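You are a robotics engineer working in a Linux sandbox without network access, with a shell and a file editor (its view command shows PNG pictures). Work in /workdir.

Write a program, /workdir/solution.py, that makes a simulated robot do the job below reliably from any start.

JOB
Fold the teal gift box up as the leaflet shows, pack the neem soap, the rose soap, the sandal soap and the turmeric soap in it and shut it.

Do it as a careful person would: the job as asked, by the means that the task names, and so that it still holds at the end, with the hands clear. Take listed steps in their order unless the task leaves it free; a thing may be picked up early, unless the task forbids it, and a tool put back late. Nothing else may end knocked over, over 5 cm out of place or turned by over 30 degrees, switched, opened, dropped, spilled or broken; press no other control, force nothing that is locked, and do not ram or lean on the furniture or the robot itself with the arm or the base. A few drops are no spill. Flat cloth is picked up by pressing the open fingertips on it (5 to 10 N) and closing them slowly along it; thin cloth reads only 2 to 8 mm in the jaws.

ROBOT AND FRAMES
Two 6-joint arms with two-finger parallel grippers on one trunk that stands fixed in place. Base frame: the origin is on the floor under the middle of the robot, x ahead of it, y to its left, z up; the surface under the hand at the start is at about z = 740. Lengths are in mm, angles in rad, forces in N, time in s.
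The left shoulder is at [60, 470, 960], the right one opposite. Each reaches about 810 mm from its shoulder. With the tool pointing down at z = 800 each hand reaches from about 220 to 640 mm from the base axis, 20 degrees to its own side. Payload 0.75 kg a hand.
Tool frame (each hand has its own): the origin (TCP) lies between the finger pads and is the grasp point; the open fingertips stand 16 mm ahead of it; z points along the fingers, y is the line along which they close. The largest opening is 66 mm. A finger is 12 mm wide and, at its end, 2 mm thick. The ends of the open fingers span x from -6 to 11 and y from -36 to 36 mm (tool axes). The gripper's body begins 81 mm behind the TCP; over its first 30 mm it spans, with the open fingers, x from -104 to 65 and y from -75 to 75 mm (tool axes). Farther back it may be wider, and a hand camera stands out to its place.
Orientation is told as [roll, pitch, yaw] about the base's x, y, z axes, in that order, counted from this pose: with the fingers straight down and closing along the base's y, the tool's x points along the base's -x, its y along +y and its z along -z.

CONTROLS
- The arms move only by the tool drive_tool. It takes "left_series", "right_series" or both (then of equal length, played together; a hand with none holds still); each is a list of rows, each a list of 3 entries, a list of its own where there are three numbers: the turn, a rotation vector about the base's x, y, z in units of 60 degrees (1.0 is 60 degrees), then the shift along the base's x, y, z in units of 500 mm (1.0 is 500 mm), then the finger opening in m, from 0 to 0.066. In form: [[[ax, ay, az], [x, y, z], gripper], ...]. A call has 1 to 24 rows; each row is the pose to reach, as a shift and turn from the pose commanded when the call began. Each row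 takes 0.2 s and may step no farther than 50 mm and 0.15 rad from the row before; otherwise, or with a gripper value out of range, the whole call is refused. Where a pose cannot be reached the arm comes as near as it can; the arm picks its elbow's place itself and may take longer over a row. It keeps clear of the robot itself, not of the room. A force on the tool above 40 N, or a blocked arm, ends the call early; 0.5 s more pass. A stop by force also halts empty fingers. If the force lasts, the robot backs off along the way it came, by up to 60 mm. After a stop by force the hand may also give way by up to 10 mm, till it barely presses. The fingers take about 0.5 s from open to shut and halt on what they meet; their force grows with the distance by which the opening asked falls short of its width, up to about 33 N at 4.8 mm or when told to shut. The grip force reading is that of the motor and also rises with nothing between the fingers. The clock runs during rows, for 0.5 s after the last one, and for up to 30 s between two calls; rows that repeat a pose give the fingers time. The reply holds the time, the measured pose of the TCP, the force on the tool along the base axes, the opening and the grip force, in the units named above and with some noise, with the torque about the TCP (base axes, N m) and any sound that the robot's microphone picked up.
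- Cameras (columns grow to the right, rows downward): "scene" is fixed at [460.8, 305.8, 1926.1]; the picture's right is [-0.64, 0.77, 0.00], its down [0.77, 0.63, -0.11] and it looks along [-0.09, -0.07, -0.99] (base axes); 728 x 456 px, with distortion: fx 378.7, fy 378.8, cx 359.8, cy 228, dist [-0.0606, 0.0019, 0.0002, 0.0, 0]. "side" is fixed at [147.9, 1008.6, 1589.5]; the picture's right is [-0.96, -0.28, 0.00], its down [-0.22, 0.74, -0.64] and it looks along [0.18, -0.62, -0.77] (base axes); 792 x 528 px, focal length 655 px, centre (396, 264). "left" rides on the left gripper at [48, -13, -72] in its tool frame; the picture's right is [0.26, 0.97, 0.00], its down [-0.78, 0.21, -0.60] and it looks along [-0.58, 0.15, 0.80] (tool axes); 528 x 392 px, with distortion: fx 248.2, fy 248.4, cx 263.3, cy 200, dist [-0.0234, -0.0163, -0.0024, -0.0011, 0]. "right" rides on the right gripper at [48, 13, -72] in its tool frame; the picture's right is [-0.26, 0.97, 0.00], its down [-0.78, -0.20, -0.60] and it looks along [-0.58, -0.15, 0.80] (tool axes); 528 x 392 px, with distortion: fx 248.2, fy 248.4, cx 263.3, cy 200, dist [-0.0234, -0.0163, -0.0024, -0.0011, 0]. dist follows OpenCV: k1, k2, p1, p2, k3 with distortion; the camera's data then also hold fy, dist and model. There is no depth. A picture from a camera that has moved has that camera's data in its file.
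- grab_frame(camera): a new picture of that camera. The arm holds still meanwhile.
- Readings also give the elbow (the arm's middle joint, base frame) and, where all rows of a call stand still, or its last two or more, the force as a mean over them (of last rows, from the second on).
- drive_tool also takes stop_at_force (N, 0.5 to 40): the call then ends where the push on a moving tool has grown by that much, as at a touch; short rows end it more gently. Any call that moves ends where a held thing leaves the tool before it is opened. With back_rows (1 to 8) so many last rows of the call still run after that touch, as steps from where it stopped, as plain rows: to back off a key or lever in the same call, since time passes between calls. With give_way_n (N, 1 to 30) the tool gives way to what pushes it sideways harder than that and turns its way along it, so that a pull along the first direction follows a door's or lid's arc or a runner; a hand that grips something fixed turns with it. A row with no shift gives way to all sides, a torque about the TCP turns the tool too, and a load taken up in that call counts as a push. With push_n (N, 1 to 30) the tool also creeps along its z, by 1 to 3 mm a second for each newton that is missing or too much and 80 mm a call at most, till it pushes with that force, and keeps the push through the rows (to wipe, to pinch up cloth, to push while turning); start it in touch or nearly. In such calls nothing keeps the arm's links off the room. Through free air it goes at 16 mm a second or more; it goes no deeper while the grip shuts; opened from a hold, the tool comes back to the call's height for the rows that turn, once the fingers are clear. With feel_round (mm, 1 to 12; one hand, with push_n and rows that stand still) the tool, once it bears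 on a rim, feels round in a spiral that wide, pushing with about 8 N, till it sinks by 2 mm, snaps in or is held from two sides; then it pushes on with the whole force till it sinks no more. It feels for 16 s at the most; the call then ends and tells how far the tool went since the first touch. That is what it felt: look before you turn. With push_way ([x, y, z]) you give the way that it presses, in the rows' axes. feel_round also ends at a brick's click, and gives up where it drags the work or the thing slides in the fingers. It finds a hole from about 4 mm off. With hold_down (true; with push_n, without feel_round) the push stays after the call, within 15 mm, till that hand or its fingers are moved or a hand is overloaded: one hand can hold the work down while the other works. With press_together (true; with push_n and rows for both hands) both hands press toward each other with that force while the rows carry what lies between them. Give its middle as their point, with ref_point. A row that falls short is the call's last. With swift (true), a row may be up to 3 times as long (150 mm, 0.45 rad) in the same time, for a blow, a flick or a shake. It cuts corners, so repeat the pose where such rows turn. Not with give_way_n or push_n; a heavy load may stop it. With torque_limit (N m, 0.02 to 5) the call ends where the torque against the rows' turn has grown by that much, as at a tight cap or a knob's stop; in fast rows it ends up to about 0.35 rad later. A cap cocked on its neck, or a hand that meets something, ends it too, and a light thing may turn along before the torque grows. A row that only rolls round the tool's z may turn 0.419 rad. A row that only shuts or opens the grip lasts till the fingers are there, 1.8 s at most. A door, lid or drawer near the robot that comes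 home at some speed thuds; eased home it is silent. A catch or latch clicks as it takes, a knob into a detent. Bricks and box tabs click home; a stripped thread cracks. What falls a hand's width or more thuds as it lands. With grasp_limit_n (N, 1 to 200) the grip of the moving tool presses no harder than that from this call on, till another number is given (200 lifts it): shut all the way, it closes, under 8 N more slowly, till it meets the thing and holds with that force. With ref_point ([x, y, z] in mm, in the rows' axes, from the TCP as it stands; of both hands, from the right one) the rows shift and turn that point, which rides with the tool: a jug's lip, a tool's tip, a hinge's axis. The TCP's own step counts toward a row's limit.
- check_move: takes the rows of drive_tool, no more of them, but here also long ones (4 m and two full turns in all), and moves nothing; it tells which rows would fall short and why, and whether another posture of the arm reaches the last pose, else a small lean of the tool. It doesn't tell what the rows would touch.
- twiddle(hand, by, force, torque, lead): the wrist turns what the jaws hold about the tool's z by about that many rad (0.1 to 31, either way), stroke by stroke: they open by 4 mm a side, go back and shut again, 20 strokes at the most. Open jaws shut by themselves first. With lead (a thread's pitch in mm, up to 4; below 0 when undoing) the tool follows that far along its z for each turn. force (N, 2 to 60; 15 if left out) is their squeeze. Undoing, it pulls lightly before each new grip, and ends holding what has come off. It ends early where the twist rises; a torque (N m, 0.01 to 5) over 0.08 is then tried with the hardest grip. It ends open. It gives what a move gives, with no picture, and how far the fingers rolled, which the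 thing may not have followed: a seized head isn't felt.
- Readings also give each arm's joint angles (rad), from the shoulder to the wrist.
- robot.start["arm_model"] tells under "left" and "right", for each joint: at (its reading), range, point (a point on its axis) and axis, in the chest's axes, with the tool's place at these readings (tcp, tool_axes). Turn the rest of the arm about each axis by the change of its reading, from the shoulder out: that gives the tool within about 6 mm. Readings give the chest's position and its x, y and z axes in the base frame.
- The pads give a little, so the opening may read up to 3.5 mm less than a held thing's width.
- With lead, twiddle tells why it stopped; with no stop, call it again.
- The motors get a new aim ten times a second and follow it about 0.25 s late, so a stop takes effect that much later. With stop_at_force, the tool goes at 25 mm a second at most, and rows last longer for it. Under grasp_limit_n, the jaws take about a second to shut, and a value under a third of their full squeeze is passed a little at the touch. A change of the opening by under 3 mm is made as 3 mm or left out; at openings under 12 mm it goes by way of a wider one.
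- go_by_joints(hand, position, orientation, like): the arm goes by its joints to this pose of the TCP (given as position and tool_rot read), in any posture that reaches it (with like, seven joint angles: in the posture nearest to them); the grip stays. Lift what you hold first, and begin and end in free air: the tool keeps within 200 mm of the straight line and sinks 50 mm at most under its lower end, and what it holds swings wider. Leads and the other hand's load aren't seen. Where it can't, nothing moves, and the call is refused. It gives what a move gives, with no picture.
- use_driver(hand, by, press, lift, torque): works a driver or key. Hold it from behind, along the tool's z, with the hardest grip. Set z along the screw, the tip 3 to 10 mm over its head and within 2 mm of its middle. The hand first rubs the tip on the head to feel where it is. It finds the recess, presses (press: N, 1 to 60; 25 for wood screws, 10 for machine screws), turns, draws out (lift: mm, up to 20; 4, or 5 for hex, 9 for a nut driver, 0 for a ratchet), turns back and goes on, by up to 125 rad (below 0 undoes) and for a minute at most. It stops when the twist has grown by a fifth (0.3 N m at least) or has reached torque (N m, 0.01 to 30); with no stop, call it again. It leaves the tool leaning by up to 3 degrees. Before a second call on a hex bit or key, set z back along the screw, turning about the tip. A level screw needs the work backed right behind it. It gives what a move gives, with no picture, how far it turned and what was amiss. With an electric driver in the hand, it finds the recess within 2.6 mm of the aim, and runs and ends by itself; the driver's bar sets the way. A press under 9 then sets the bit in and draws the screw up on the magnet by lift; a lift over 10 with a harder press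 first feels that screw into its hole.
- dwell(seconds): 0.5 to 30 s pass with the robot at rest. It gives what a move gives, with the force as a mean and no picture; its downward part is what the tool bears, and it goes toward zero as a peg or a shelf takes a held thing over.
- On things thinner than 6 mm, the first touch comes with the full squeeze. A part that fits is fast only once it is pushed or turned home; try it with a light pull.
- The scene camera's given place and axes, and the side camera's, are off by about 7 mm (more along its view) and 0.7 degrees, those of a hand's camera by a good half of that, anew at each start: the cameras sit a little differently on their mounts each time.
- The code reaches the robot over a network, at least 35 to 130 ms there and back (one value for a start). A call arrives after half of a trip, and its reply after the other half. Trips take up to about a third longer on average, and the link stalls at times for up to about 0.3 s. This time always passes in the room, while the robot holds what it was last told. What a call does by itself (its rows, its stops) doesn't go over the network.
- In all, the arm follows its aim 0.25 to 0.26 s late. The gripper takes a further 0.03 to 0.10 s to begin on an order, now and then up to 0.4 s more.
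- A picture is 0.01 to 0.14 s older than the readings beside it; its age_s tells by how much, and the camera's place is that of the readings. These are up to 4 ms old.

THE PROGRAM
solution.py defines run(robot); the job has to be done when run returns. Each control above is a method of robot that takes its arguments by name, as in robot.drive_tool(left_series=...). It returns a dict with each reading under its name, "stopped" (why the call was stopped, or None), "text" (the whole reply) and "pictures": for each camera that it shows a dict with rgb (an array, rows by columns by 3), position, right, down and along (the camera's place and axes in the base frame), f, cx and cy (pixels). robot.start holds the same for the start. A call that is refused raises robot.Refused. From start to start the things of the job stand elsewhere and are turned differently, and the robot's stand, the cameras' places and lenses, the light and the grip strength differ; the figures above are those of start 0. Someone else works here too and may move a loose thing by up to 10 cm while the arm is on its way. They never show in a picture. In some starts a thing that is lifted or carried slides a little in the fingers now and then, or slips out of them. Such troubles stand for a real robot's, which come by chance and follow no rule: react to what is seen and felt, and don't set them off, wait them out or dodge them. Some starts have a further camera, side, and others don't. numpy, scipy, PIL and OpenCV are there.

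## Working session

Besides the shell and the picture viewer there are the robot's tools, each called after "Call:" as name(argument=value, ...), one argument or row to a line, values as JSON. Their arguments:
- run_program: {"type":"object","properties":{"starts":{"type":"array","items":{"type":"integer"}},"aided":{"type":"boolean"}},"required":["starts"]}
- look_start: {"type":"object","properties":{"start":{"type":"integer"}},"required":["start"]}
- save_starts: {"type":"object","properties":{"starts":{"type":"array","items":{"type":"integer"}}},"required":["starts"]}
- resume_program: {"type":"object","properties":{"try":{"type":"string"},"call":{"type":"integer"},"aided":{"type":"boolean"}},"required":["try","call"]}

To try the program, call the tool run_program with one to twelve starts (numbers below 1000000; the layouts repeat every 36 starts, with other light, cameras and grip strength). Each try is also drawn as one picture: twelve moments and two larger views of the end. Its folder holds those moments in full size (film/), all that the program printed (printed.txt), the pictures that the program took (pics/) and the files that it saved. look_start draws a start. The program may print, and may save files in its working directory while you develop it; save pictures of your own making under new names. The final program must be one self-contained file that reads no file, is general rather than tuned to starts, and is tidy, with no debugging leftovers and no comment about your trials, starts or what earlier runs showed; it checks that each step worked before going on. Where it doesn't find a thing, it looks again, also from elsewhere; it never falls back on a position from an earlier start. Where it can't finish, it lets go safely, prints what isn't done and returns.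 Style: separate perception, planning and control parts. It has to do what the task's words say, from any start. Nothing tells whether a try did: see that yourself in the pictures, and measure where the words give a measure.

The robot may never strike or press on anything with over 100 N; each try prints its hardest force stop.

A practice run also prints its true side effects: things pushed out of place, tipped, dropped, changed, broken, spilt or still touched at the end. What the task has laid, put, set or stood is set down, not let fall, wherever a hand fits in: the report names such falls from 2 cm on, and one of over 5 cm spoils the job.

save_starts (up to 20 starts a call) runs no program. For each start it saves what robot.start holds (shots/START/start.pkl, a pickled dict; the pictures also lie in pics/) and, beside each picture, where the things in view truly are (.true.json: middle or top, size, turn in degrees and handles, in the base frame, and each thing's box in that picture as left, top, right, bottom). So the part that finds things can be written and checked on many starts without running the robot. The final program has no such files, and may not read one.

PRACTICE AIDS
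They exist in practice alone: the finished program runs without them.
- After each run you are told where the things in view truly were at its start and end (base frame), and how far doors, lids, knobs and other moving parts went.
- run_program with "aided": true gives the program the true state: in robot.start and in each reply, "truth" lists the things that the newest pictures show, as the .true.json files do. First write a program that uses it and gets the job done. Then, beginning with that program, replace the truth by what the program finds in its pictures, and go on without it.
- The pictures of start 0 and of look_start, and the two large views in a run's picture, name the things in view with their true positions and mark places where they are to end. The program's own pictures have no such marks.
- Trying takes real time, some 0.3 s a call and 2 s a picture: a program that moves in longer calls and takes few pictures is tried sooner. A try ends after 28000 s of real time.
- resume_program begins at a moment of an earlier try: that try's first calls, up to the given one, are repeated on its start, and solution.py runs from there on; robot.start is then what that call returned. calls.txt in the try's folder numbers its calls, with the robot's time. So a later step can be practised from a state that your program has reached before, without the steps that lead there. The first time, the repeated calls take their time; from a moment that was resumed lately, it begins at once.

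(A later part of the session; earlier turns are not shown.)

Call:
run_program(
  starts=[1052,1053,1054,1055,1056,1057,1058,1059,1060,1061,1062,1063],
)

```text
start 1052: the program ran to its end; ended at 1669 s after 792 calls; force stops 1, the hardest at 40 N; side effects: none; picture: runs/124_start1052/film.png
truly, at the start (base frame, mm): teal gift box middle [321.0, 195.0, 741.0], turned -96.0 degrees; neem soap middle [416.0, -124.0, 754.0], turned -113.0 degrees; teal gift box inside top [322.0, 195.0, 743.0], turned -96.0 degrees; rose soap middle [340.0, -88.0, 754.0], turned -118.0 degrees; sandal soap middle [370.0, -218.0, 754.0], turned -120.0 degrees; turmeric soap middle [295.0, -181.0, 754.0], turned -114.0 degrees; teal gift box right side middle [308.0, 70.0, 741.0], turned to 0.0 degrees (shut 90.0, open 0.0); teal gift box right back ear middle [398.0, 61.0, 741.0], turned to 0.0 degrees (shut 90.0, open 0.0); teal gift box back wall middle [411.0, 186.0, 741.0], turned to -0.0 degrees (shut 90.0, open 0.0); teal gift box right front ear middle [216.0, 79.0, 741.0], turned to -0.0 degrees (shut 90.0, open 0.0); teal gift box right lid wing middle [488.0, 63.0, 741.0], turned to 0.0 degrees (shut 90.0, open 0.0); teal gift box front wall middle [230.0, 204.0, 741.0], turned to -0.0 degrees (shut 90.0, open 0.0); teal gift box lid middle [496.0, 177.0, 741.0], turned to -0.0 degrees (shut 90.0, open 0.0); teal gift box wall top middle [203.0, 206.0, 741.0], turned to -0.0 degrees (shut 90.0, open 0.0); teal gift box inner wall middle [176.0, 209.0, 741.0], turned to -0.0 degrees (shut 90.0, open 0.0); teal gift box left side middle [333.0, 320.0, 741.0], turned to 0.0 degrees (shut 90.0, open 0.0)
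truly, at the end (base frame, mm): teal gift box middle [351.0, 85.0, 741.0], turned 4.0 degrees; neem soap middle [310.0, 67.0, 753.0], turned -176.0 degrees; teal gift box inside top [351.0, 87.0, 743.0], turned 4.0 degrees; rose soap middle [392.0, 73.0, 753.0], turned 5.0 degrees; sandal soap middle [309.0, 119.0, 753.0], turned -175.0 degrees; turmeric soap middle [389.0, 125.0, 753.0], turned 5.0 degrees; guest soap tray middle [355.0, -165.0, 747.0], turned 154.0 degrees; teal gift box left back ear middle [272.0, 143.0, 766.0], turned to 89.5 degrees (shut 90.0, open 0.0); teal gift box back wall middle [346.0, 152.0, 766.0], turned to 89.1 degrees (shut 90.0, open 0.0); box leaflet middle [533.0, 616.0, 873.0], turned -91.0 degrees; teal gift box right back ear middle [420.0, 154.0, 765.0], turned to 89.5 degrees (shut 90.0, open 0.0); teal gift box lid middle [350.0, 91.0, 789.0], turned to 91.1 degrees (shut 90.0, open 0.0); teal gift box left lid wing middle [253.0, 81.0, 772.0], turned to 87.8 degrees (shut 90.0, open 0.0)
truly, parts that move: teal gift box right side turns from 90 (shut) to 0 (open) degrees: 0 at the start, 0 to 144.5 on the way, 90.2 at the end; teal gift box right back ear turns from 90 (shut) to 0 (open) degrees: 0 at the start, -23.2 to 149.8 on the way, 89.5 at the end; teal gift box back wall turns from 90 (shut) to 0 (open) degrees: -0 at the start, -0.5 to 90.5 on the way, 89.1 at the end; teal gift box right front ear turns from 90 (shut) to 0 (open) degrees: -0 at the start, -23.2 to 147.6 on the way, 89.6 at the end; teal gift box right lid wing turns from 90 (shut) to 0 (open) degrees: 0 at the start, 0 to 154.7 on the way, 90.3 at the end; teal gift box front wall turns from 90 (shut) to 0 (open) degrees: -0 at the start, -2.1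 to 90.6 on the way, 89.4 at the end; teal gift box lid turns from 90 (shut) to 0 (open) degrees: -0 at the start, -0.1 to 91.1 on the way, 91.1 at the end; teal gift box wall top turns from 90 (shut) to 0 (open) degrees: -0 at the start, -0.2 to 107.7 on the way, 91.6 at the end
The box is folded, packed and shut.

start 1053: the program ran to its end; ended at 1777 s after 798 calls; force stops 1, the hardest at 46 N; side effects: none; picture: runs/124_start1053/film.png
truly, at the start (base frame, mm): teal gift box middle [342.0, 49.0, 741.0], turned -95.0 degrees; neem soap middle [480.0, -239.0, 754.0], turned -100.0 degrees; teal gift box inside top [344.0, 49.0, 743.0], turned -95.0 degrees; rose soap middle [399.0, -220.0, 754.0], turned -105.0 degrees; sandal soap middle [457.0, -340.0, 754.0], turned -107.0 degrees; turmeric soap middle [375.0, -321.0, 754.0], turned -101.0 degrees; teal gift box back wall middle [432.0, 41.0, 741.0], turned to 0.0 degrees (shut 90.0, open 0.0); teal gift box right side middle [331.0, -76.0, 741.0], turned to 0.0 degrees (shut 90.0, open 0.0); teal gift box front wall middle [252.0, 57.0, 741.0], turned to -0.0 degrees (shut 90.0, open 0.0); teal gift box right back ear middle [421.0, -84.0, 741.0], turned to 0.0 degrees (shut 90.0, open 0.0); teal gift box wall top middle [224.0, 59.0, 741.0], turned to -0.0 degrees (shut 90.0, open 0.0); teal gift box right front ear middle [239.0, -68.0, 741.0], turned to -0.0 degrees (shut 90.0, open 0.0); teal gift box left side middle [353.0, 174.0, 741.0], turned to -0.0 degrees (shut 90.0, open 0.0); guest soap tray middle [428.0, -280.0, 747.0], turned 167.0 degrees; teal gift box inner wall middle [198.0, 61.0, 741.0], turned to 0.0 degrees (shut 90.0, open 0.0); teal gift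 box lid middle [518.0, 34.0, 741.0], turned to 0.0 degrees (shut 90.0, open 0.0)
truly, at the end (base frame, mm): teal gift box middle [360.0, -59.0, 741.0], turned 3.0 degrees; neem soap middle [320.0, -76.0, 753.0], turned -178.0 degrees; teal gift box inside top [360.0, -58.0, 743.0], turned 3.0 degrees; rose soap middle [403.0, -72.0, 753.0], turned 4.0 degrees; sandal soap middle [314.0, -26.0, 753.0], turned -176.0 degrees; turmeric soap middle [400.0, -20.0, 753.0], turned 3.0 degrees; guest soap tray middle [429.0, -282.0, 747.0], turned 165.0 degrees; teal gift box wall top middle [364.0, -123.0, 790.0], turned to 89.2 degrees (shut 90.0, open 0.0); teal gift box right front ear middle [437.0, -118.0, 766.0], turned to 89.6 degrees (shut 90.0, open 0.0); teal gift box front wall middle [364.0, -126.0, 766.0], turned to 89.4 degrees (shut 90.0, open 0.0); teal gift box inner wall middle [364.0, -119.0, 766.0], turned to 90.0 degrees (shut 90.0, open 0.0); teal gift box lid flap middle [364.0, -115.0, 769.0], turned to 88.5 degrees (shut 90.0, open 0.0); teal gift box left front ear middle [292.0, -127.0, 766.0], turned to 89.6 degrees (shut 90.0, open 0.0); teal gift box right lid wing middle [457.0, -51.0, 771.0], turned to 91.4 degrees (shut 90.0, open 0.0); teal gift box right side middle [462.0, -53.0, 766.0], turned to 89.3 degrees (shut 90.0, open 0.0); teal gift box lid middle [360.0, -54.0, 789.0], turned to 91.5 degrees (shut 90.0, open 0.0)
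truly, parts that move: teal gift box back wall turns from 90 (shut) to 0 (open) degrees: 0 at the start, -1.2 to 90.5 on the way, 90 at the end; teal gift box right side turns from 90 (shut) to 0 (open) degrees: 0 at the start, 0 to 143.2 on the way, 89.3 at the end; teal gift box front wall turns from 90 (shut) to 0 (open) degrees: -0 at the start, -0 to 90.9 on the way, 89.4 at the end; teal gift box right back ear turns from 90 (shut) to 0 (open) degrees: 0 at the start, -15 to 147.8 on the way, 89.6 at the end; teal gift box wall top turns from 90 (shut) to 0 (open) degrees: -0 at the start, -0.1 to 106 on the way, 89.2 at the end; teal gift box right front ear turns from 90 (shut) to 0 (open) degrees: -0 at the start, -14.7 to 148.3 on the way, 89.6 at the end; teal gift box left side turns from 90 (shut) to 0 (open) degrees: -0 at the start, -0 to 138.1 on the way, 89.3 at the end; teal gift box inner wall turns from 90 (shut) to 0 (open) degrees: 0 at the start, -3.2 to 110.3 on the way, 90 at the end
The box is folded, packed and shut.

start 1054: the program ran to its end; ended at 1609 s after 767 calls; force stops 0; side effects: none; picture: runs/124_start1054/film.png
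truly, at the start (base frame, mm): teal gift box middle [274.0, 34.0, 741.0], turned -83.0 degrees; neem soap middle [313.0, -264.0, 754.0], turned 48.0 degrees; teal gift box inside top [275.0, 34.0, 743.0], turned -83.0 degrees; rose soap middle [373.0, -323.0, 754.0], turned 43.0 degrees; sandal soap middle [387.0, -190.0, 754.0], turned 41.0 degrees; turmeric soap middle [446.0, -249.0, 754.0], turned 47.0 degrees; teal gift box back wall middle [364.0, 45.0, 741.0], turned to -0.0 degrees (shut 90.0, open 0.0); teal gift box right side middle [289.0, -91.0, 741.0], turned to 0.0 degrees (shut 90.0, open 0.0); teal gift box right back ear middle [379.0, -79.0, 741.0], turned to 0.0 degrees (shut 90.0, open 0.0); teal gift box front wall middle [183.0, 23.0, 741.0], turned to -0.0 degrees (shut 90.0, open 0.0); teal gift box wall top middle [156.0, 19.0, 741.0], turned to -0.0 degrees (shut 90.0, open 0.0); teal gift box right front ear middle [198.0, -102.0, 741.0], turned to -0.0 degrees (shut 90.0, open 0.0); teal gift box lid middle [448.0, 56.0, 741.0], turned to -0.0 degrees (shut 90.0, open 0.0); teal gift box left side middle [258.0, 159.0, 741.0], turned to 0.0 degrees (shut 90.0, open 0.0); teal gift box inner wall middle [130.0, 16.0, 741.0], turned to -0.0 degrees (shut 90.0, open 0.0); teal gift box left back ear middle [347.0, 170.0, 741.0], turned to 0.0 degrees (shut 90.0, open 0.0)
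truly, at the end (base frame, mm): teal gift box middle [356.0, 3.0, 741.0], turned -20.0 degrees; neem soap middle [311.0, -1.0, 753.0], turned -19.0 degrees; teal gift box inside top [357.0, 5.0, 743.0], turned -20.0 degrees; rose soap middle [388.0, -29.0, 753.0], turned 160.0 degrees; sandal soap middle [331.0, 48.0, 753.0], turned 161.0 degrees; turmeric soap middle [403.0, 24.0, 753.0], turned 160.0 degrees; guest soap tray middle [374.0, -249.0, 747.0], turned -45.0 degrees; teal gift box right front ear middle [403.0, -81.0, 765.0], turned to 89.6 degrees (shut 90.0, open 0.0); teal gift box wall top middle [335.0, -57.0, 789.0], turned to 92.5 degrees (shut 90.0, open 0.0); teal gift box front wall middle [334.0, -60.0, 766.0], turned to 89.4 degrees (shut 90.0, open 0.0); teal gift box right side middle [452.0, -31.0, 766.0], turned to 90.1 degrees (shut 90.0, open 0.0); teal gift box right lid wing middle [449.0, -25.0, 771.0], turned to 91.7 degrees (shut 90.0, open 0.0); teal gift box inner wall middle [336.0, -53.0, 766.0], turned to 86.7 degrees (shut 90.0, open 0.0); teal gift box lid flap middle [338.0, -49.0, 768.0], turned to 86.4 degrees (shut 90.0, open 0.0); teal gift box lid middle [359.0, 10.0, 789.0], turned to 93.2 degrees (shut 90.0, open 0.0); box leaflet middle [630.0, 511.0, 873.0], turned -80.0 degrees
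truly, parts that move: teal gift box back wall turns from 90 (shut) to 0 (open) degrees: -0 at the start, -0.5 to 90.5 on the way, 87.4 at the end; teal gift box right side turns from 90 (shut) to 0 (open) degrees: 0 at the start, 0 to 143.4 on the way, 90.1 at the end; teal gift box right back ear turns from 90 (shut) to 0 (open) degrees: 0 at the start, -20.2 to 148.3 on the way, 89.4 at the end; teal gift box front wall turns from 90 (shut) to 0 (open) degrees: -0 at the start, -3.2 to 90.7 on the way, 89.4 at the end; teal gift box wall top turns from 90 (shut) to 0 (open) degrees: -0 at the start, -0.2 to 111.7 on the way, 92.5 at the end; teal gift box right front ear turns from 90 (shut) to 0 (open) degrees: -0 at the start, -20.2 to 148.7 on the way, 89.6 at the end; teal gift box lid turns from 90 (shut) to 0 (open) degrees: -0 at the start, -0.1 to 93.2 on the way, 93.2 at the end; teal gift box left side turns from 90 (shut) to 0 (open) degrees: 0 at the start, 0 to 143.8 on the way, 90 at the end
The box is folded, packed and shut.

start 1055: the program ran to its end; ended at 1707 s after 809 calls; force stops 1, the hardest at 40 N; side effects: none; picture: runs/124_start1055/film.png
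truly, at the start (base frame, mm): teal gift box middle [308.0, 143.0, 741.0], turned -101.0 degrees; neem soap middle [352.0, -230.0, 754.0], turned 102.0 degrees; teal gift box inside top [310.0, 143.0, 743.0], turned -101.0 degrees; rose soap middle [435.0, -217.0, 754.0], turned 97.0 degrees; sandal soap middle [336.0, -127.0, 754.0], turned 95.0 degrees; turmeric soap middle [419.0, -115.0, 754.0], turned 101.0 degrees; guest soap tray middle [386.0, -172.0, 747.0], turned 9.0 degrees; teal gift box back wall middle [397.0, 125.0, 741.0], turned to -0.0 degrees (shut 90.0, open 0.0); teal gift box right back ear middle [372.0, 2.0, 741.0], turned to 0.0 degrees (shut 90.0, open 0.0); teal gift box right side middle [283.0, 20.0, 741.0], turned to 0.0 degrees (shut 90.0, open 0.0); teal gift box lid middle [481.0, 108.0, 741.0], turned to -0.0 degrees (shut 90.0, open 0.0); teal gift box front wall middle [219.0, 161.0, 741.0], turned to -0.0 degrees (shut 90.0, open 0.0); teal gift box right lid wing middle [461.0, -5.0, 741.0], turned to 0.0 degrees (shut 90.0, open 0.0); teal gift box right front ear middle [193.0, 38.0, 741.0], turned to -0.0 degrees (shut 90.0, open 0.0); teal gift box wall top middle [192.0, 166.0, 741.0], turned to -0.0 degrees (shut 90.0, open 0.0); teal gift box left back ear middle [421.0, 248.0, 741.0], turned to 0.0 degrees (shut 90.0, open 0.0)
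truly, at the end (base frame, mm): teal gift box middle [354.0, 30.0, 741.0], turned 5.0 degrees; neem soap middle [313.0, 7.0, 753.0], turned 7.0 degrees; teal gift box inside top [354.0, 32.0, 743.0], turned 5.0 degrees; rose soap middle [399.0, 12.0, 753.0], turned -176.0 degrees; sandal soap middle [310.0, 61.0, 753.0], turned 7.0 degrees; turmeric soap middle [393.0, 68.0, 753.0], turned -177.0 degrees; guest soap tray middle [385.0, -184.0, 747.0], turned 9.0 degrees; teal gift box wall top middle [359.0, -33.0, 789.0], turned to 94.7 degrees (shut 90.0, open 0.0); teal gift box right front ear middle [431.0, -26.0, 765.0], turned to 89.6 degrees (shut 90.0, open 0.0); box leaflet middle [527.0, 615.0, 873.0], turned -90.0 degrees; teal gift box front wall middle [360.0, -36.0, 766.0], turned to 89.4 degrees (shut 90.0, open 0.0); teal gift box inner wall middle [359.0, -29.0, 765.0], turned to 84.4 degrees (shut 90.0, open 0.0); teal gift box lid flap middle [359.0, -25.0, 769.0], turned to 88.3 degrees (shut 90.0, open 0.0); teal gift box back wall middle [348.0, 97.0, 766.0], turned to 88.6 degrees (shut 90.0, open 0.0); teal gift box left back ear middle [274.0, 87.0, 765.0], turned to 89.5 degrees (shut 90.0, open 0.0); teal gift box left front ear middle [287.0, -39.0, 765.0], turned to 89.6 degrees (shut 90.0, open 0.0)
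truly, parts that move: teal gift box back wall turns from 90 (shut) to 0 (open) degrees: -0 at the start, -1.2 to 90.5 on the way, 88.6 at the end; teal gift box right back ear turns from 90 (shut) to 0 (open) degrees: 0 at the start, -25.1 to 148.5 on the way, 89.8 at the end; teal gift box right side turns from 90 (shut) to 0 (open) degrees: 0 at the start, 0 to 145.1 on the way, 90.3 at the end; teal gift box lid turns from 90 (shut) to 0 (open) degrees: -0 at the start, -0.1 to 91.6 on the way, 91.6 at the end; teal gift box front wall turns from 90 (shut) to 0 (open) degrees: -0 at the start, -0.1 to 90.6 on the way, 89.4 at the end; teal gift box right lid wing turns from 90 (shut) to 0 (open) degrees: 0 at the start, 0 to 155.2 on the way, 90.8 at the end; teal gift box right front ear turns from 90 (shut) to 0 (open) degrees: -0 at the start, -25.1 to 149.1 on the way, 89.6 at the end; teal gift box wall top turns from 90 (shut) to 0 (open) degrees: -0 at the start, -0.1 to 109.8 on the way, 94.7 at the end
The box is folded, packed and shut.

start 1056: the program ran to its end; ended at 1685 s after 772 calls; force stops 0; side effects: none; picture: runs/124_start1056/film.png
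truly, at the start (base frame, mm): teal gift box middle [326.0, 158.0, 741.0], turned -71.0 degrees; neem soap middle [460.0, -94.0, 754.0], turned -63.0 degrees; teal gift box inside top [328.0, 158.0, 743.0], turned -71.0 degrees; rose soap middle [383.0, -128.0, 754.0], turned -68.0 degrees; sandal soap middle [502.0, -189.0, 754.0], turned -70.0 degrees; turmeric soap middle [425.0, -223.0, 754.0], turned -64.0 degrees; guest soap tray middle [442.0, -158.0, 747.0], turned -156.0 degrees; teal gift box right side middle [367.0, 39.0, 741.0], turned to 0.0 degrees (shut 90.0, open 0.0); teal gift box front wall middle [240.0, 129.0, 741.0], turned to -0.0 degrees (shut 90.0, open 0.0); teal gift box right front ear middle [279.0, 9.0, 741.0], turned to -0.0 degrees (shut 90.0, open 0.0); teal gift box back wall middle [412.0, 187.0, 741.0], turned to -0.0 degrees (shut 90.0, open 0.0); teal gift box right back ear middle [452.0, 68.0, 741.0], turned to 0.0 degrees (shut 90.0, open 0.0); teal gift box wall top middle [214.0, 120.0, 741.0], turned to -0.0 degrees (shut 90.0, open 0.0); teal gift box inner wall middle [189.0, 111.0, 741.0], turned to -0.0 degrees (shut 90.0, open 0.0); teal gift box left side middle [286.0, 277.0, 741.0], turned to 0.0 degrees (shut 90.0, open 0.0); teal gift box lid middle [493.0, 214.0, 741.0], turned to -0.0 degrees (shut 90.0, open 0.0)
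truly, at the end (base frame, mm): teal gift box middle [349.0, 63.0, 741.0], turned 3.0 degrees; neem soap middle [304.0, 42.0, 753.0], turned 2.0 degrees; teal gift box inside top [349.0, 65.0, 743.0], turned 3.0 degrees; rose soap middle [386.0, 47.0, 753.0], turned 3.0 degrees; sandal soap middle [304.0, 95.0, 753.0], turned 3.0 degrees; turmeric soap middle [390.0, 100.0, 753.0], turned -178.0 degrees; guest soap tray middle [442.0, -161.0, 747.0], turned -156.0 degrees; teal gift box left back ear middle [271.0, 123.0, 766.0], turned to 89.5 degrees (shut 90.0, open 0.0); teal gift box back wall middle [346.0, 130.0, 766.0], turned to 89.3 degrees (shut 90.0, open 0.0); teal gift box wall top middle [351.0, -1.0, 789.0], turned to 91.1 degrees (shut 90.0, open 0.0); teal gift box right front ear middle [424.0, 3.0, 766.0], turned to 89.6 degrees (shut 90.0, open 0.0); box leaflet middle [593.0, 561.0, 873.0], turned -90.0 degrees; teal gift box right back ear middle [421.0, 130.0, 766.0], turned to 89.5 degrees (shut 90.0, open 0.0); teal gift box front wall middle [351.0, -4.0, 766.0], turned to 89.4 degrees (shut 90.0, open 0.0)
truly, parts that move: teal gift box right side turns from 90 (shut) to 0 (open) degrees: 0 at the start, 0 to 141.8 on the way, 89.3 at the end; teal gift box front wall turns from 90 (shut) to 0 (open) degrees: -0 at the start, -2.2 to 90.6 on the way, 89.4 at the end; teal gift box right front ear turns from 90 (shut) to 0 (open) degrees: -0 at the start, -10.8 to 149.2 on the way, 89.6 at the end; teal gift box back wall turns from 90 (shut) to 0 (open) degrees: -0 at the start, -1.2 to 90.5 on the way, 89.3 at the end; teal gift box right back ear turns from 90 (shut) to 0 (open) degrees: 0 at the start, -10.7 to 148.2 on the way,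 89.5 at the end; teal gift box wall top turns from 90 (shut) to 0 (open) degrees: -0 at the start, -0.1 to 105.9 on the way, 91.1 at the end; teal gift box inner wall turns from 90 (shut) to 0 (open) degrees: -0 at the start, -2.1 to 111.1 on the way, 88.1 at the end; teal gift box left side turns from 90 (shut) to 0 (open) degrees: 0 at the start, 0 to 145.5 on the way, 89.3 at the end
The box is folded, packed and shut.

start 1057: the program ran to its end; ended at 1706 s after 803 calls; force stops 0; side effects: none; picture: runs/124_start1057/film.png
truly, at the start (base frame, mm): teal gift box middle [273.0, 226.0, 741.0], turned -70.0 degrees; neem soap middle [339.0, -68.0, 754.0], turned 54.0 degrees; teal gift box inside top [274.0, 227.0, 743.0], turned -70.0 degrees; rose soap middle [404.0, -122.0, 754.0], turned 49.0 degrees; sandal soap middle [405.0, 12.0, 754.0], turned 47.0 degrees; turmeric soap middle [470.0, -41.0, 754.0], turned 53.0 degrees; guest soap tray middle [405.0, -55.0, 747.0], turned -39.0 degrees; teal gift box back wall middle [358.0, 258.0, 741.0], turned to -0.0 degrees (shut 90.0, open 0.0); teal gift box right front ear middle [229.0, 77.0, 741.0], turned to -0.0 degrees (shut 90.0, open 0.0); teal gift box right side middle [316.0, 108.0, 741.0], turned to 0.0 degrees (shut 90.0, open 0.0); teal gift box lid middle [438.0, 287.0, 741.0], turned to -0.0 degrees (shut 90.0, open 0.0); teal gift box left back ear middle [314.0, 375.0, 741.0], turned to 0.0 degrees (shut 90.0, open 0.0); teal gift box right back ear middle [401.0, 140.0, 741.0], turned to 0.0 degrees (shut 90.0, open 0.0); teal gift box left side middle [229.0, 344.0, 741.0], turned to 0.0 degrees (shut 90.0, open 0.0); teal gift box front wall middle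 [188.0, 195.0, 741.0], turned to -0.0 degrees (shut 90.0, open 0.0); teal gift box left lid wing middle [401.0, 396.0, 741.0], turned to 0.0 degrees (shut 90.0, open 0.0)
truly, at the end (base frame, mm): teal gift box middle [419.0, 193.0, 742.0], turned -21.0 degrees; neem soap middle [375.0, 194.0, 754.0], turned -21.0 degrees; teal gift box inside top [419.0, 195.0, 743.0], turned -21.0 degrees; rose soap middle [448.0, 161.0, 754.0], turned 161.0 degrees; sandal soap middle [394.0, 242.0, 753.0], turned 159.0 degrees; turmeric soap middle [465.0, 212.0, 753.0], turned 159.0 degrees; teal gift box left back ear middle [372.0, 279.0, 765.0], turned to 89.4 degrees (shut 90.0, open 0.0); teal gift box left lid wing middle [329.0, 232.0, 769.0], turned to 87.9 degrees (shut 90.0, open 0.0); teal gift box left side middle [324.0, 229.0, 766.0], turned to 90.4 degrees (shut 90.0, open 0.0); teal gift box lid middle [421.0, 200.0, 787.0], turned to 94.5 degrees (shut 90.0, open 0.0); teal gift box back wall middle [443.0, 257.0, 766.0], turned to 87.5 degrees (shut 90.0, open 0.0); guest soap tray middle [401.0, -61.0, 747.0], turned -39.0 degrees; teal gift box wall top middle [397.0, 134.0, 789.0], turned to 94.9 degrees (shut 90.0, open 0.0); teal gift box lid flap middle [399.0, 142.0, 765.0], turned to 85.1 degrees (shut 90.0, open 0.0); teal gift box inner wall middle [398.0, 137.0, 765.0], turned to 84.2 degrees (shut 90.0, open 0.0); teal gift box front wall middle [395.0, 131.0, 766.0], turned to 89.4 degrees (shut 90.0, open 0.0)
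truly, parts that move: teal gift box back wall turns from 90 (shut) to 0 (open) degrees: -0 at the start, -0.5 to 90.5 on the way, 87.5 at the end; teal gift box right front ear turns from 90 (shut) to 0 (open) degrees: -0 at the start, -19 to 147.7 on the way, 89.6 at the end; teal gift box right side turns from 90 (shut) to 0 (open) degrees: 0 at the start, 0 to 142.9 on the way, 90.5 at the end; teal gift box lid turns from 90 (shut) to 0 (open) degrees: -0 at the start, -0.2 to 94.5 on the way, 94.5 at the end; teal gift box left back ear turns from 90 (shut) to 0 (open) degrees: 0 at the start, -23.1 to 151.5 on the way, 89.4 at the end; teal gift box right back ear turns from 90 (shut) to 0 (open) degrees: 0 at the start, -19 to 149 on the way, 89.5 at the end; teal gift box left side turns from 90 (shut) to 0 (open) degrees: 0 at the start, 0 to 144.4 on the way, 90.4 at the end; teal gift box front wall turns from 90 (shut) to 0 (open) degrees: -0 at the start, -3.2 to 90.6 on the way, 89.4 at the end
The box is folded, packed and shut.

start 1058: the program ran to its end; ended at 931 s after 460 calls; force stops 7, the hardest at 40 N; side effects: soap dish was pushed out of place; gift box left dust is still touched; picture: runs/124_start1058/film.png
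truly, at the start (base frame, mm): teal gift box middle [406.0, 202.0, 741.0], turned -90.0 degrees; neem soap middle [447.0, -41.0, 754.0], turned -78.0 degrees; teal gift box inside top [407.0, 202.0, 743.0], turned -90.0 degrees; rose soap middle [364.0, -55.0, 754.0], turned -83.0 degrees; sandal soap middle [464.0, -143.0, 754.0], turned -85.0 degrees; turmeric soap middle [381.0, -157.0, 754.0], turned -79.0 degrees; guest soap tray middle [414.0, -99.0, 747.0], turned -171.0 degrees; teal gift box front wall middle [315.0, 202.0, 741.0], turned to -0.0 degrees (shut 90.0, open 0.0); teal gift box wall top middle [288.0, 203.0, 741.0], turned to -0.0 degrees (shut 90.0, open 0.0); teal gift box inner wall middle [261.0, 203.0, 741.0], turned to -0.0 degrees (shut 90.0, open 0.0); teal gift box right front ear middle [313.0, 77.0, 741.0], turned to -0.0 degrees (shut 90.0, open 0.0); teal gift box right side middle [405.0, 76.0, 741.0], turned to 0.0 degrees (shut 90.0, open 0.0); teal gift box left front ear middle [314.0, 328.0, 741.0], turned to -0.0 degrees (shut 90.0, open 0.0); teal gift box back wall middle [497.0, 201.0, 741.0], turned to -0.0 degrees (shut 90.0, open 0.0); teal gift box left side middle [406.0, 328.0, 741.0], turned to 0.0 degrees (shut 90.0, open 0.0); teal gift box right back ear middle [495.0, 76.0, 741.0], turned to 0.0 degrees (shut 90.0, open 0.0)
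truly, at the end (base frame, mm): teal gift box middle [352.0, -126.0, 743.0], turned 13.0 degrees; neem soap middle [645.0, -199.0, 754.0], turned -78.0 degrees; teal gift box inside top [351.0, -124.0, 745.0], turned 13.0 degrees; rose soap middle [563.0, -212.0, 754.0], turned -83.0 degrees; sandal soap middle [662.0, -301.0, 754.0], turned -85.0 degrees; turmeric soap middle [579.0, -315.0, 754.0], turned -79.0 degrees; teal gift box wall top middle [373.0, -219.0, 786.0], turned to 51.0 degrees (shut 90.0, open 0.0); teal gift box inner wall middle [368.0, -195.0, 793.0], turned to 67.8 degrees (shut 90.0, open 0.0); teal gift box right front ear middle [438.0, -173.0, 770.0], turned to 85.6 degrees (shut 90.0, open 0.0); teal gift box front wall middle [370.0, -205.0, 764.0], turned to 51.0 degrees (shut 90.0, open 0.0); guest soap tray middle [612.0, -257.0, 747.0], turned -171.0 degrees; teal gift box left front ear middle [295.0, -206.0, 770.0], turned to 85.6 degrees (shut 90.0, open 0.0); teal gift box right side middle [451.0, -102.0, 767.0], turned to 87.9 degrees (shut 90.0, open 0.0); teal gift box left side middle [252.0, -148.0, 767.0], turned to 87.9 degrees (shut 90.0, open 0.0); teal gift box right back ear middle [410.0, -44.0, 766.0], turned to 83.3 degrees (shut 90.0, open 0.0); teal gift box lid flap middle [296.0, 118.0, 785.0], turned to 1.3 degrees (shut 90.0, open 0.0)
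truly, parts that move: teal gift box front wall turns from 90 (shut) to 0 (open) degrees: -0 at the start, -0.7 to 90.5 on the way, 51 at the end; teal gift box wall top turns from 90 (shut) to 0 (open) degrees: -0 at the start, -0.1 to 106.3 on the way, 51 at the end; teal gift box inner wall turns from 90 (shut) to 0 (open) degrees: -0 at the start, -3.2 to 127.3 on the way, 67.8 at the end; teal gift box right front ear turns from 90 (shut) to 0 (open) degrees: -0 at the start, -27.2 to 148.5 on the way, 85.6 at the end; teal gift box right side turns from 90 (shut) to 0 (open) degrees: 0 at the start, 0 to 146.3 on the way, 87.9 at the end; teal gift box left front ear turns from 90 (shut) to 0 (open) degrees: -0 at the start, -17.7 to 151.2 on the way, 85.6 at the end; teal gift box back wall turns from 90 (shut) to 0 (open) degrees: -0 at the start, -3.7 to 45.4 on the way, 1.4 at the end; teal gift box left side turns from 90 (shut) to 0 (open) degrees: 0 at the start, 0 to 142.4 on the way, 87.9 at the end
Given up on locking the front wall: the box is not to be seen.
Not done: locking the front wall, creasing the wings and the flap, folding the back wall up, packing the soaps, shutting the lid, putting the tray back, pressing the lid home.

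start 1059: the program ran to its end; ended at 1663 s after 781 calls; force stops 0; side effects: none; picture: runs/124_start1059/film.png
truly, at the start (base frame, mm): teal gift box middle [318.0, 171.0, 741.0], turned -84.0 degrees; neem soap middle [445.0, -148.0, 754.0], turned -31.0 degrees; teal gift box inside top [320.0, 172.0, 743.0], turned -84.0 degrees; rose soap middle [398.0, -217.0, 754.0], turned -36.0 degrees; sandal soap middle [531.0, -206.0, 754.0], turned -38.0 degrees; turmeric soap middle [484.0, -276.0, 754.0], turned -32.0 degrees; teal gift box right side middle [331.0, 46.0, 741.0], turned to 0.0 degrees (shut 90.0, open 0.0); teal gift box back wall middle [409.0, 180.0, 741.0], turned to -0.0 degrees (shut 90.0, open 0.0); teal gift box front wall middle [228.0, 163.0, 741.0], turned to -0.0 degrees (shut 90.0, open 0.0); teal gift box right back ear middle [420.0, 55.0, 741.0], turned to 0.0 degrees (shut 90.0, open 0.0); teal gift box right front ear middle [239.0, 38.0, 741.0], turned to -0.0 degrees (shut 90.0, open 0.0); teal gift box wall top middle [201.0, 160.0, 741.0], turned to -0.0 degrees (shut 90.0, open 0.0); teal gift box inner wall middle [174.0, 157.0, 741.0], turned to -0.0 degrees (shut 90.0, open 0.0); guest soap tray middle [464.0, -212.0, 747.0], turned -124.0 degrees; teal gift box left side middle [306.0, 297.0, 741.0], turned to 0.0 degrees (shut 90.0, open 0.0); teal gift box lid middle [494.0, 188.0, 741.0], turned to -0.0 degrees (shut 90.0, open 0.0)
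truly, at the end (base frame, mm): teal gift box middle [359.0, 17.0, 741.0], turned 4.0 degrees; neem soap middle [318.0, -3.0, 753.0], turned 4.0 degrees; teal gift box inside top [359.0, 19.0, 743.0], turned 4.0 degrees; rose soap middle [401.0, 0.0, 753.0], turned -175.0 degrees; sandal soap middle [312.0, 49.0, 753.0], turned 4.0 degrees; turmeric soap middle [398.0, 53.0, 753.0], turned -177.0 degrees; guest soap tray middle [460.0, -214.0, 747.0], turned -124.0 degrees; teal gift box wall top middle [364.0, -46.0, 789.0], turned to 91.9 degrees (shut 90.0, open 0.0); teal gift box right front ear middle [436.0, -41.0, 766.0], turned to 89.6 degrees (shut 90.0, open 0.0); teal gift box front wall middle [364.0, -50.0, 766.0], turned to 89.4 degrees (shut 90.0, open 0.0); teal gift box inner wall middle [364.0, -43.0, 766.0], turned to 87.2 degrees (shut 90.0, open 0.0); teal gift box lid flap middle [363.0, -38.0, 770.0], turned to 86.9 degrees (shut 90.0, open 0.0); box leaflet middle [579.0, 563.0, 873.0], turned -90.0 degrees; teal gift box left front ear middle [291.0, -51.0, 766.0], turned to 89.6 degrees (shut 90.0, open 0.0); teal gift box right side middle [461.0, 24.0, 766.0], turned to 89.4 degrees (shut 90.0, open 0.0)
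truly, parts that move: teal gift box right side turns from 90 (shut) to 0 (open) degrees: 0 at the start, 0 to 142.6 on the way, 89.4 at the end; teal gift box back wall turns from 90 (shut) to 0 (open) degrees: -0 at the start, -2.7 to 90.5 on the way, 87.4 at the end; teal gift box front wall turns from 90 (shut) to 0 (open) degrees: -0 at the start, -0.7 to 90.7 on the way, 89.4 at the end; teal gift box right back ear turns from 90 (shut) to 0 (open) degrees: 0 at the start, -18.2 to 146.4 on the way, 89.4 at the end; teal gift box right front ear turns from 90 (shut) to 0 (open) degrees: -0 at the start, -18.2 to 149.3 on the way, 89.6 at the end; teal gift box wall top turns from 90 (shut) to 0 (open) degrees: -0 at the start, -0.1 to 106.7 on the way, 91.9 at the end; teal gift box inner wall turns from 90 (shut) to 0 (open) degrees: -0 at the start, -2.7 to 110.6 on the way, 87.2 at the end; teal gift box left side turns from 90 (shut) to 0 (open) degrees: 0 at the start, 0 to 143.9 on the way, 89.5 at the end
The box is folded, packed and shut.

start 1060: the program ran to its end; ended at 1622 s after 747 calls; force stops 0; side effects: none; picture: runs/124_start1060/film.png
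truly, at the start (base frame, mm): teal gift box middle [285.0, 234.0, 741.0], turned -75.0 degrees; neem soap middle [425.0, -9.0, 754.0], turned -98.0 degrees; teal gift box inside top [287.0, 234.0, 743.0], turned -75.0 degrees; rose soap middle [342.0, 8.0, 754.0], turned -103.0 degrees; sandal soap middle [404.0, -111.0, 754.0], turned -105.0 degrees; turmeric soap middle [322.0, -94.0, 754.0], turned -99.0 degrees; teal gift box right back ear middle [405.0, 137.0, 741.0], turned to 0.0 degrees (shut 90.0, open 0.0); teal gift box back wall middle [372.0, 258.0, 741.0], turned to -0.0 degrees (shut 90.0, open 0.0); teal gift box right side middle [318.0, 112.0, 741.0], turned to 0.0 degrees (shut 90.0, open 0.0); teal gift box right lid wing middle [488.0, 171.0, 741.0], turned to 0.0 degrees (shut 90.0, open 0.0); guest soap tray middle [373.0, -51.0, 747.0], turned 169.0 degrees; teal gift box lid middle [455.0, 281.0, 741.0], turned to -0.0 degrees (shut 90.0, open 0.0); teal gift box right front ear middle [229.0, 88.0, 741.0], turned to -0.0 degrees (shut 90.0, open 0.0); teal gift box front wall middle [197.0, 209.0, 741.0], turned to -0.0 degrees (shut 90.0, open 0.0); teal gift box lid flap middle [533.0, 302.0, 741.0], turned to 0.0 degrees (shut 90.0, open 0.0); teal gift box wall top middle [171.0, 202.0, 741.0], turned to -0.0 degrees (shut 90.0, open 0.0)
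truly, at the end (base frame, mm): teal gift box middle [400.0, 160.0, 741.0], turned -19.0 degrees; neem soap middle [354.0, 154.0, 753.0], turned 163.0 degrees; teal gift box inside top [401.0, 162.0, 743.0], turned -19.0 degrees; rose soap middle [433.0, 127.0, 753.0], turned -20.0 degrees; sandal soap middle [370.0, 207.0, 753.0], turned -17.0 degrees; turmeric soap middle [446.0, 182.0, 753.0], turned -20.0 degrees; teal gift box left back ear middle [350.0, 244.0, 766.0], turned to 89.4 degrees (shut 90.0, open 0.0); teal gift box left lid wing middle [309.0, 196.0, 772.0], turned to 87.7 degrees (shut 90.0, open 0.0); teal gift box left side middle [304.0, 193.0, 766.0], turned to 89.3 degrees (shut 90.0, open 0.0); teal gift box back wall middle [422.0, 224.0, 766.0], turned to 87.4 degrees (shut 90.0, open 0.0); teal gift box lid middle [403.0, 167.0, 789.0], turned to 92.7 degrees (shut 90.0, open 0.0); guest soap tray middle [373.0, -56.0, 747.0], turned 168.0 degrees; teal gift box left front ear middle [311.0, 124.0, 766.0], turned to 89.6 degrees (shut 90.0, open 0.0); teal gift box wall top middle [380.0, 100.0, 789.0], turned to 90.8 degrees (shut 90.0, open 0.0); teal gift box right back ear middle [492.0, 196.0, 766.0], turned to 89.4 degrees (shut 90.0, open 0.0); teal gift box lid flap middle [382.0, 108.0, 770.0], turned to 86.9 degrees (shut 90.0, open 0.0)
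truly, parts that move: teal gift box right back ear turns from 90 (shut) to 0 (open) degrees: 0 at the start, -22.3 to 148.1 on the way, 89.4 at the end; teal gift box back wall turns from 90 (shut) to 0 (open) degrees: -0 at the start, -0.5 to 90.5 on the way, 87.4 at the end; teal gift box right side turns from 90 (shut) to 0 (open) degrees: 0 at the start, 0 to 144.1 on the way, 89.4 at the end; teal gift box right lid wing turns from 90 (shut) to 0 (open) degrees: 0 at the start, 0 to 156.5 on the way, 93 at the end; teal gift box lid turns from 90 (shut) to 0 (open) degrees: -0 at the start, -0.1 to 92.7 on the way, 92.7 at the end; teal gift box right front ear turns from 90 (shut) to 0 (open) degrees: -0 at the start, -22.3 to 149.2 on the way, 89.6 at the end; teal gift box front wall turns from 90 (shut) to 0 (open) degrees: -0 at the start, -1.6 to 90.5 on the way, 89.4 at the end; teal gift box lid flap turns from 90 (shut) to 0 (open) degrees: 0 at the start, 0 to 119.6 on the way, 86.9 at the end
The box is folded, packed and shut.

start 1061: the program ran to its end; ended at 1639 s after 768 calls; force stops 0; side effects: none; picture: runs/124_start1061/film.png
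truly, at the start (base frame, mm): teal gift box middle [325.0, 98.0, 741.0], turned -90.0 degrees; neem soap middle [452.0, -132.0, 754.0], turned -53.0 degrees; teal gift box inside top [327.0, 98.0, 743.0], turned -90.0 degrees; rose soap middle [382.0, -179.0, 754.0], turned -58.0 degrees; sandal soap middle [510.0, -219.0, 754.0], turned -60.0 degrees; turmeric soap middle [440.0, -265.0, 754.0], turned -54.0 degrees; teal gift box back wall middle [416.0, 97.0, 741.0], turned to -0.0 degrees (shut 90.0, open 0.0); teal gift box front wall middle [234.0, 99.0, 741.0], turned to -0.0 degrees (shut 90.0, open 0.0); teal gift box left side middle [326.0, 224.0, 741.0], turned to 0.0 degrees (shut 90.0, open 0.0); teal gift box wall top middle [207.0, 99.0, 741.0], turned to -0.0 degrees (shut 90.0, open 0.0); teal gift box right side middle [324.0, -28.0, 741.0], turned to 0.0 degrees (shut 90.0, open 0.0); teal gift box left back ear middle [416.0, 223.0, 741.0], turned to 0.0 degrees (shut 90.0, open 0.0); teal gift box right back ear middle [414.0, -28.0, 741.0], turned to 0.0 degrees (shut 90.0, open 0.0); teal gift box inner wall middle [180.0, 99.0, 741.0], turned to -0.0 degrees (shut 90.0, open 0.0); guest soap tray middle [446.0, -199.0, 747.0], turned -146.0 degrees; teal gift box left front ear middle [234.0, 224.0, 741.0], turned to -0.0 degrees (shut 90.0, open 0.0)
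truly, at the end (base frame, mm): teal gift box middle [367.0, 54.0, 741.0], turned -18.0 degrees; neem soap middle [320.0, 49.0, 753.0], turned -18.0 degrees; teal gift box inside top [368.0, 55.0, 743.0], turned -18.0 degrees; rose soap middle [397.0, 24.0, 753.0], turned 162.0 degrees; sandal soap middle [334.0, 99.0, 753.0], turned 164.0 degrees; turmeric soap middle [415.0, 75.0, 753.0], turned 162.0 degrees; guest soap tray middle [431.0, -202.0, 747.0], turned -146.0 degrees; teal gift box right front ear middle [417.0, -29.0, 766.0], turned to 89.6 degrees (shut 90.0, open 0.0); teal gift box left back ear middle [316.0, 137.0, 766.0], turned to 89.5 degrees (shut 90.0, open 0.0); box leaflet middle [586.0, 519.0, 873.0], turned -91.0 degrees; teal gift box wall top middle [348.0, -7.0, 789.0], turned to 90.9 degrees (shut 90.0, open 0.0); teal gift box front wall middle [347.0, -10.0, 766.0], turned to 89.4 degrees (shut 90.0, open 0.0); teal gift box inner wall middle [349.0, -3.0, 766.0], turned to 88.3 degrees (shut 90.0, open 0.0); teal gift box lid flap middle [350.0, 0.0, 770.0], turned to 88.6 degrees (shut 90.0, open 0.0); teal gift box back wall middle [388.0, 117.0, 766.0], turned to 88.8 degrees (shut 90.0, open 0.0); teal gift box left lid wing middle [275.0, 87.0, 772.0], turned to 87.8 degrees (shut 90.0, open 0.0)
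truly, parts that move: teal gift box back wall turns from 90 (shut) to 0 (open) degrees: -0 at the start, -1.5 to 90.5 on the way, 88.8 at the end; teal gift box front wall turns from 90 (shut) to 0 (open) degrees: -0 at the start, -0.7 to 90.6 on the way, 89.4 at the end; teal gift box left side turns from 90 (shut) to 0 (open) degrees: 0 at the start, 0 to 145.4 on the way, 89.8 at the end; teal gift box wall top turns from 90 (shut) to 0 (open) degrees: -0 at the start, -0.2 to 107.9 on the way, 90.9 at the end; teal gift box right side turns from 90 (shut) to 0 (open) degrees: 0 at the start, 0 to 146.7 on the way, 89.9 at the end; teal gift box left back ear turns from 90 (shut) to 0 (open) degrees: 0 at the start, -21.1 to 152.3 on the way, 89.5 at the end; teal gift box right back ear turns from 90 (shut) to 0 (open) degrees: 0 at the start, -27.9 to 148.2 on the way, 89.5 at the end; teal gift box inner wall turns from 90 (shut) to 0 (open) degrees: -0 at the start, -2.7 to 110.3 on the way, 88.3 at the end
The box is folded, packed and shut.

start 1062: the program ran to its end; ended at 1693 s after 806 calls; force stops 1, the hardest at 40 N; side effects: none; picture: runs/124_start1062/film.png
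truly, at the start (base frame, mm): teal gift box middle [291.0, 197.0, 741.0], turned -88.0 degrees; neem soap middle [332.0, -126.0, 754.0], turned 47.0 degrees; teal gift box inside top [293.0, 197.0, 743.0], turned -88.0 degrees; rose soap middle [390.0, -187.0, 754.0], turned 42.0 degrees; sandal soap middle [407.0, -54.0, 754.0], turned 40.0 degrees; turmeric soap middle [465.0, -115.0, 754.0], turned 46.0 degrees; guest soap tray middle [399.0, -121.0, 747.0], turned -46.0 degrees; teal gift box back wall middle [382.0, 200.0, 741.0], turned to -0.0 degrees (shut 90.0, open 0.0); teal gift box lid middle [468.0, 203.0, 741.0], turned to -0.0 degrees (shut 90.0, open 0.0); teal gift box left back ear middle [377.0, 325.0, 741.0], turned to 0.0 degrees (shut 90.0, open 0.0); teal gift box right back ear middle [386.0, 74.0, 741.0], turned to 0.0 degrees (shut 90.0, open 0.0); teal gift box left side middle [287.0, 323.0, 741.0], turned to 0.0 degrees (shut 90.0, open 0.0); teal gift box right side middle [295.0, 71.0, 741.0], turned to 0.0 degrees (shut 90.0, open 0.0); teal gift box left lid wing middle [467.0, 318.0, 741.0], turned to 0.0 degrees (shut 90.0, open 0.0); teal gift box front wall middle [201.0, 194.0, 741.0], turned to -0.0 degrees (shut 90.0, open 0.0); teal gift box right lid wing middle [474.0, 88.0, 741.0], turned to 0.0 degrees (shut 90.0, open 0.0)
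truly, at the end (base frame, mm): teal gift box middle [347.0, 119.0, 741.0], turned 4.0 degrees; neem soap middle [305.0, 96.0, 753.0], turned 6.0 degrees; teal gift box inside top [346.0, 120.0, 743.0], turned 4.0 degrees; rose soap middle [389.0, 100.0, 753.0], turned -177.0 degrees; sandal soap middle [301.0, 152.0, 753.0], turned 6.0 degrees; turmeric soap middle [384.0, 158.0, 753.0], turned -176.0 degrees; guest soap tray middle [391.0, -122.0, 747.0], turned -46.0 degrees; teal gift box left back ear middle [267.0, 176.0, 766.0], turned to 89.4 degrees (shut 90.0, open 0.0); teal gift box back wall middle [341.0, 186.0, 766.0], turned to 87.4 degrees (shut 90.0, open 0.0); teal gift box lid middle [346.0, 126.0, 789.0], turned to 92.8 degrees (shut 90.0, open 0.0); teal gift box right back ear middle [416.0, 188.0, 766.0], turned to 89.4 degrees (shut 90.0, open 0.0); box leaflet middle [520.0, 615.0, 873.0], turned -90.0 degrees; teal gift box left lid wing middle [249.0, 116.0, 771.0], turned to 87.8 degrees (shut 90.0, open 0.0); teal gift box left side middle [245.0, 111.0, 766.0], turned to 89.8 degrees (shut 90.0, open 0.0); teal gift box right lid wing middle [443.0, 131.0, 771.0], turned to 88.7 degrees (shut 90.0, open 0.0)
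truly, parts that move: teal gift box back wall turns from 90 (shut) to 0 (open) degrees: -0 at the start, -0.6 to 90.5 on the way, 87.4 at the end; teal gift box lid turns from 90 (shut) to 0 (open) degrees: -0 at the start, -0.1 to 92.8 on the way, 92.8 at the end; teal gift box left back ear turns from 90 (shut) to 0 (open) degrees: 0 at the start, -34.4 to 151.2 on the way, 89.4 at the end; teal gift box right back ear turns from 90 (shut) to 0 (open) degrees: 0 at the start, -19.6 to 147.1 on the way, 89.4 at the end; teal gift box left side turns from 90 (shut) to 0 (open) degrees: 0 at the start, 0 to 148.2 on the way, 89.8 at the end; teal gift box right side turns from 90 (shut) to 0 (open) degrees: 0 at the start, 0 to 143.1 on the way, 89.7 at the end; teal gift box left lid wing turns from 90 (shut) to 0 (open) degrees: 0 at the start, 0 to 97.4 on the way, 87.8 at the end; teal gift box front wall turns from 90 (shut) to 0 (open) degrees: -0 at the start, -2.9 to 90.7 on the way, 89.4 at the end
The box is folded, packed and shut.

start 1063: the program ran to its end; ended at 1596 s after 758 calls; force stops 2, the hardest at 40 N; side effects: none; picture: runs/124_start1063/film.png
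truly, at the start (base frame, mm): teal gift box middle [275.0, 112.0, 741.0], turned -120.0 degrees; neem soap middle [422.0, -205.0, 754.0], turned -65.0 degrees; teal gift box inside top [276.0, 111.0, 743.0], turned -120.0 degrees; rose soap middle [344.0, -236.0, 754.0], turned -70.0 degrees; sandal soap middle [461.0, -301.0, 754.0], turned -72.0 degrees; turmeric soap middle [383.0, -332.0, 754.0], turned -66.0 degrees; guest soap tray middle [403.0, -268.0, 747.0], turned -158.0 degrees; teal gift box back wall middle [353.0, 66.0, 741.0], turned to -0.0 degrees (shut 90.0, open 0.0); teal gift box right side middle [212.0, 3.0, 741.0], turned to 0.0 degrees (shut 90.0, open 0.0); teal gift box right back ear middle [290.0, -42.0, 741.0], turned to 0.0 degrees (shut 90.0, open 0.0); teal gift box right lid wing middle [372.0, -78.0, 741.0], turned to 0.0 degrees (shut 90.0, open 0.0); teal gift box lid middle [427.0, 23.0, 741.0], turned to -0.0 degrees (shut 90.0, open 0.0); teal gift box front wall middle [197.0, 158.0, 741.0], turned to -0.0 degrees (shut 90.0, open 0.0); teal gift box wall top middle [173.0, 172.0, 741.0], turned to -0.0 degrees (shut 90.0, open 0.0); teal gift box left side middle [338.0, 220.0, 741.0], turned to 0.0 degrees (shut 90.0, open 0.0); teal gift box left back ear middle [416.0, 175.0, 741.0], turned to 0.0 degrees (shut 90.0, open 0.0)
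truly, at the end (base frame, mm): teal gift box middle [357.0, -36.0, 741.0], turned 4.0 degrees; neem soap middle [318.0, -54.0, 753.0], turned 3.0 degrees; teal gift box inside top [357.0, -34.0, 743.0], turned 4.0 degrees; rose soap middle [399.0, -49.0, 753.0], turned 5.0 degrees; sandal soap middle [315.0, -3.0, 753.0], turned 4.0 degrees; turmeric soap middle [395.0, 2.0, 753.0], turned -176.0 degrees; guest soap tray middle [406.0, -269.0, 747.0], turned -158.0 degrees; teal gift box wall top middle [361.0, -99.0, 789.0], turned to 94.9 degrees (shut 90.0, open 0.0); teal gift box front wall middle [361.0, -103.0, 766.0], turned to 89.4 degrees (shut 90.0, open 0.0); teal gift box inner wall middle [361.0, -96.0, 765.0], turned to 84.3 degrees (shut 90.0, open 0.0); teal gift box lid flap middle [360.0, -92.0, 767.0], turned to 88.2 degrees (shut 90.0, open 0.0); teal gift box left front ear middle [289.0, -104.0, 766.0], turned to 89.6 degrees (shut 90.0, open 0.0); box leaflet middle [526.0, 576.0, 873.0], turned -92.0 degrees; teal gift box right lid wing middle [453.0, -27.0, 770.0], turned to 90.3 degrees (shut 90.0, open 0.0); teal gift box right side middle [458.0, -30.0, 766.0], turned to 89.9 degrees (shut 90.0, open 0.0); teal gift box lid middle [356.0, -31.0, 788.0], turned to 91.9 degrees (shut 90.0, open 0.0)
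truly, parts that move: teal gift box back wall turns from 90 (shut) to 0 (open) degrees: -0 at the start, -4.7 to 90.5 on the way, 89.6 at the end; teal gift box right side turns from 90 (shut) to 0 (open) degrees: 0 at the start, 0 to 145.8 on the way, 89.9 at the end; teal gift box right back ear turns from 90 (shut) to 0 (open) degrees: 0 at the start, -26.9 to 148.4 on the way, 89.7 at the end; teal gift box right lid wing turns from 90 (shut) to 0 (open) degrees: 0 at the start, 0 to 154 on the way, 90.3 at the end; teal gift box lid turns from 90 (shut) to 0 (open) degrees: -0 at the start, -0.9 to 91.9 on the way, 91.9 at the end; teal gift box front wall turns from 90 (shut) to 0 (open) degrees: -0 at the start, -2 to 90.6 on the way, 89.4 at the end; teal gift box wall top turns from 90 (shut) to 0 (open) degrees: -0 at the start, -0.1 to 109.4 on the way, 94.9 at the end; teal gift box left side turns from 90 (shut) to 0 (open) degrees: 0 at the start, 0 to 146.7 on the way, 90 at the end
The box is folded, packed and shut.
```

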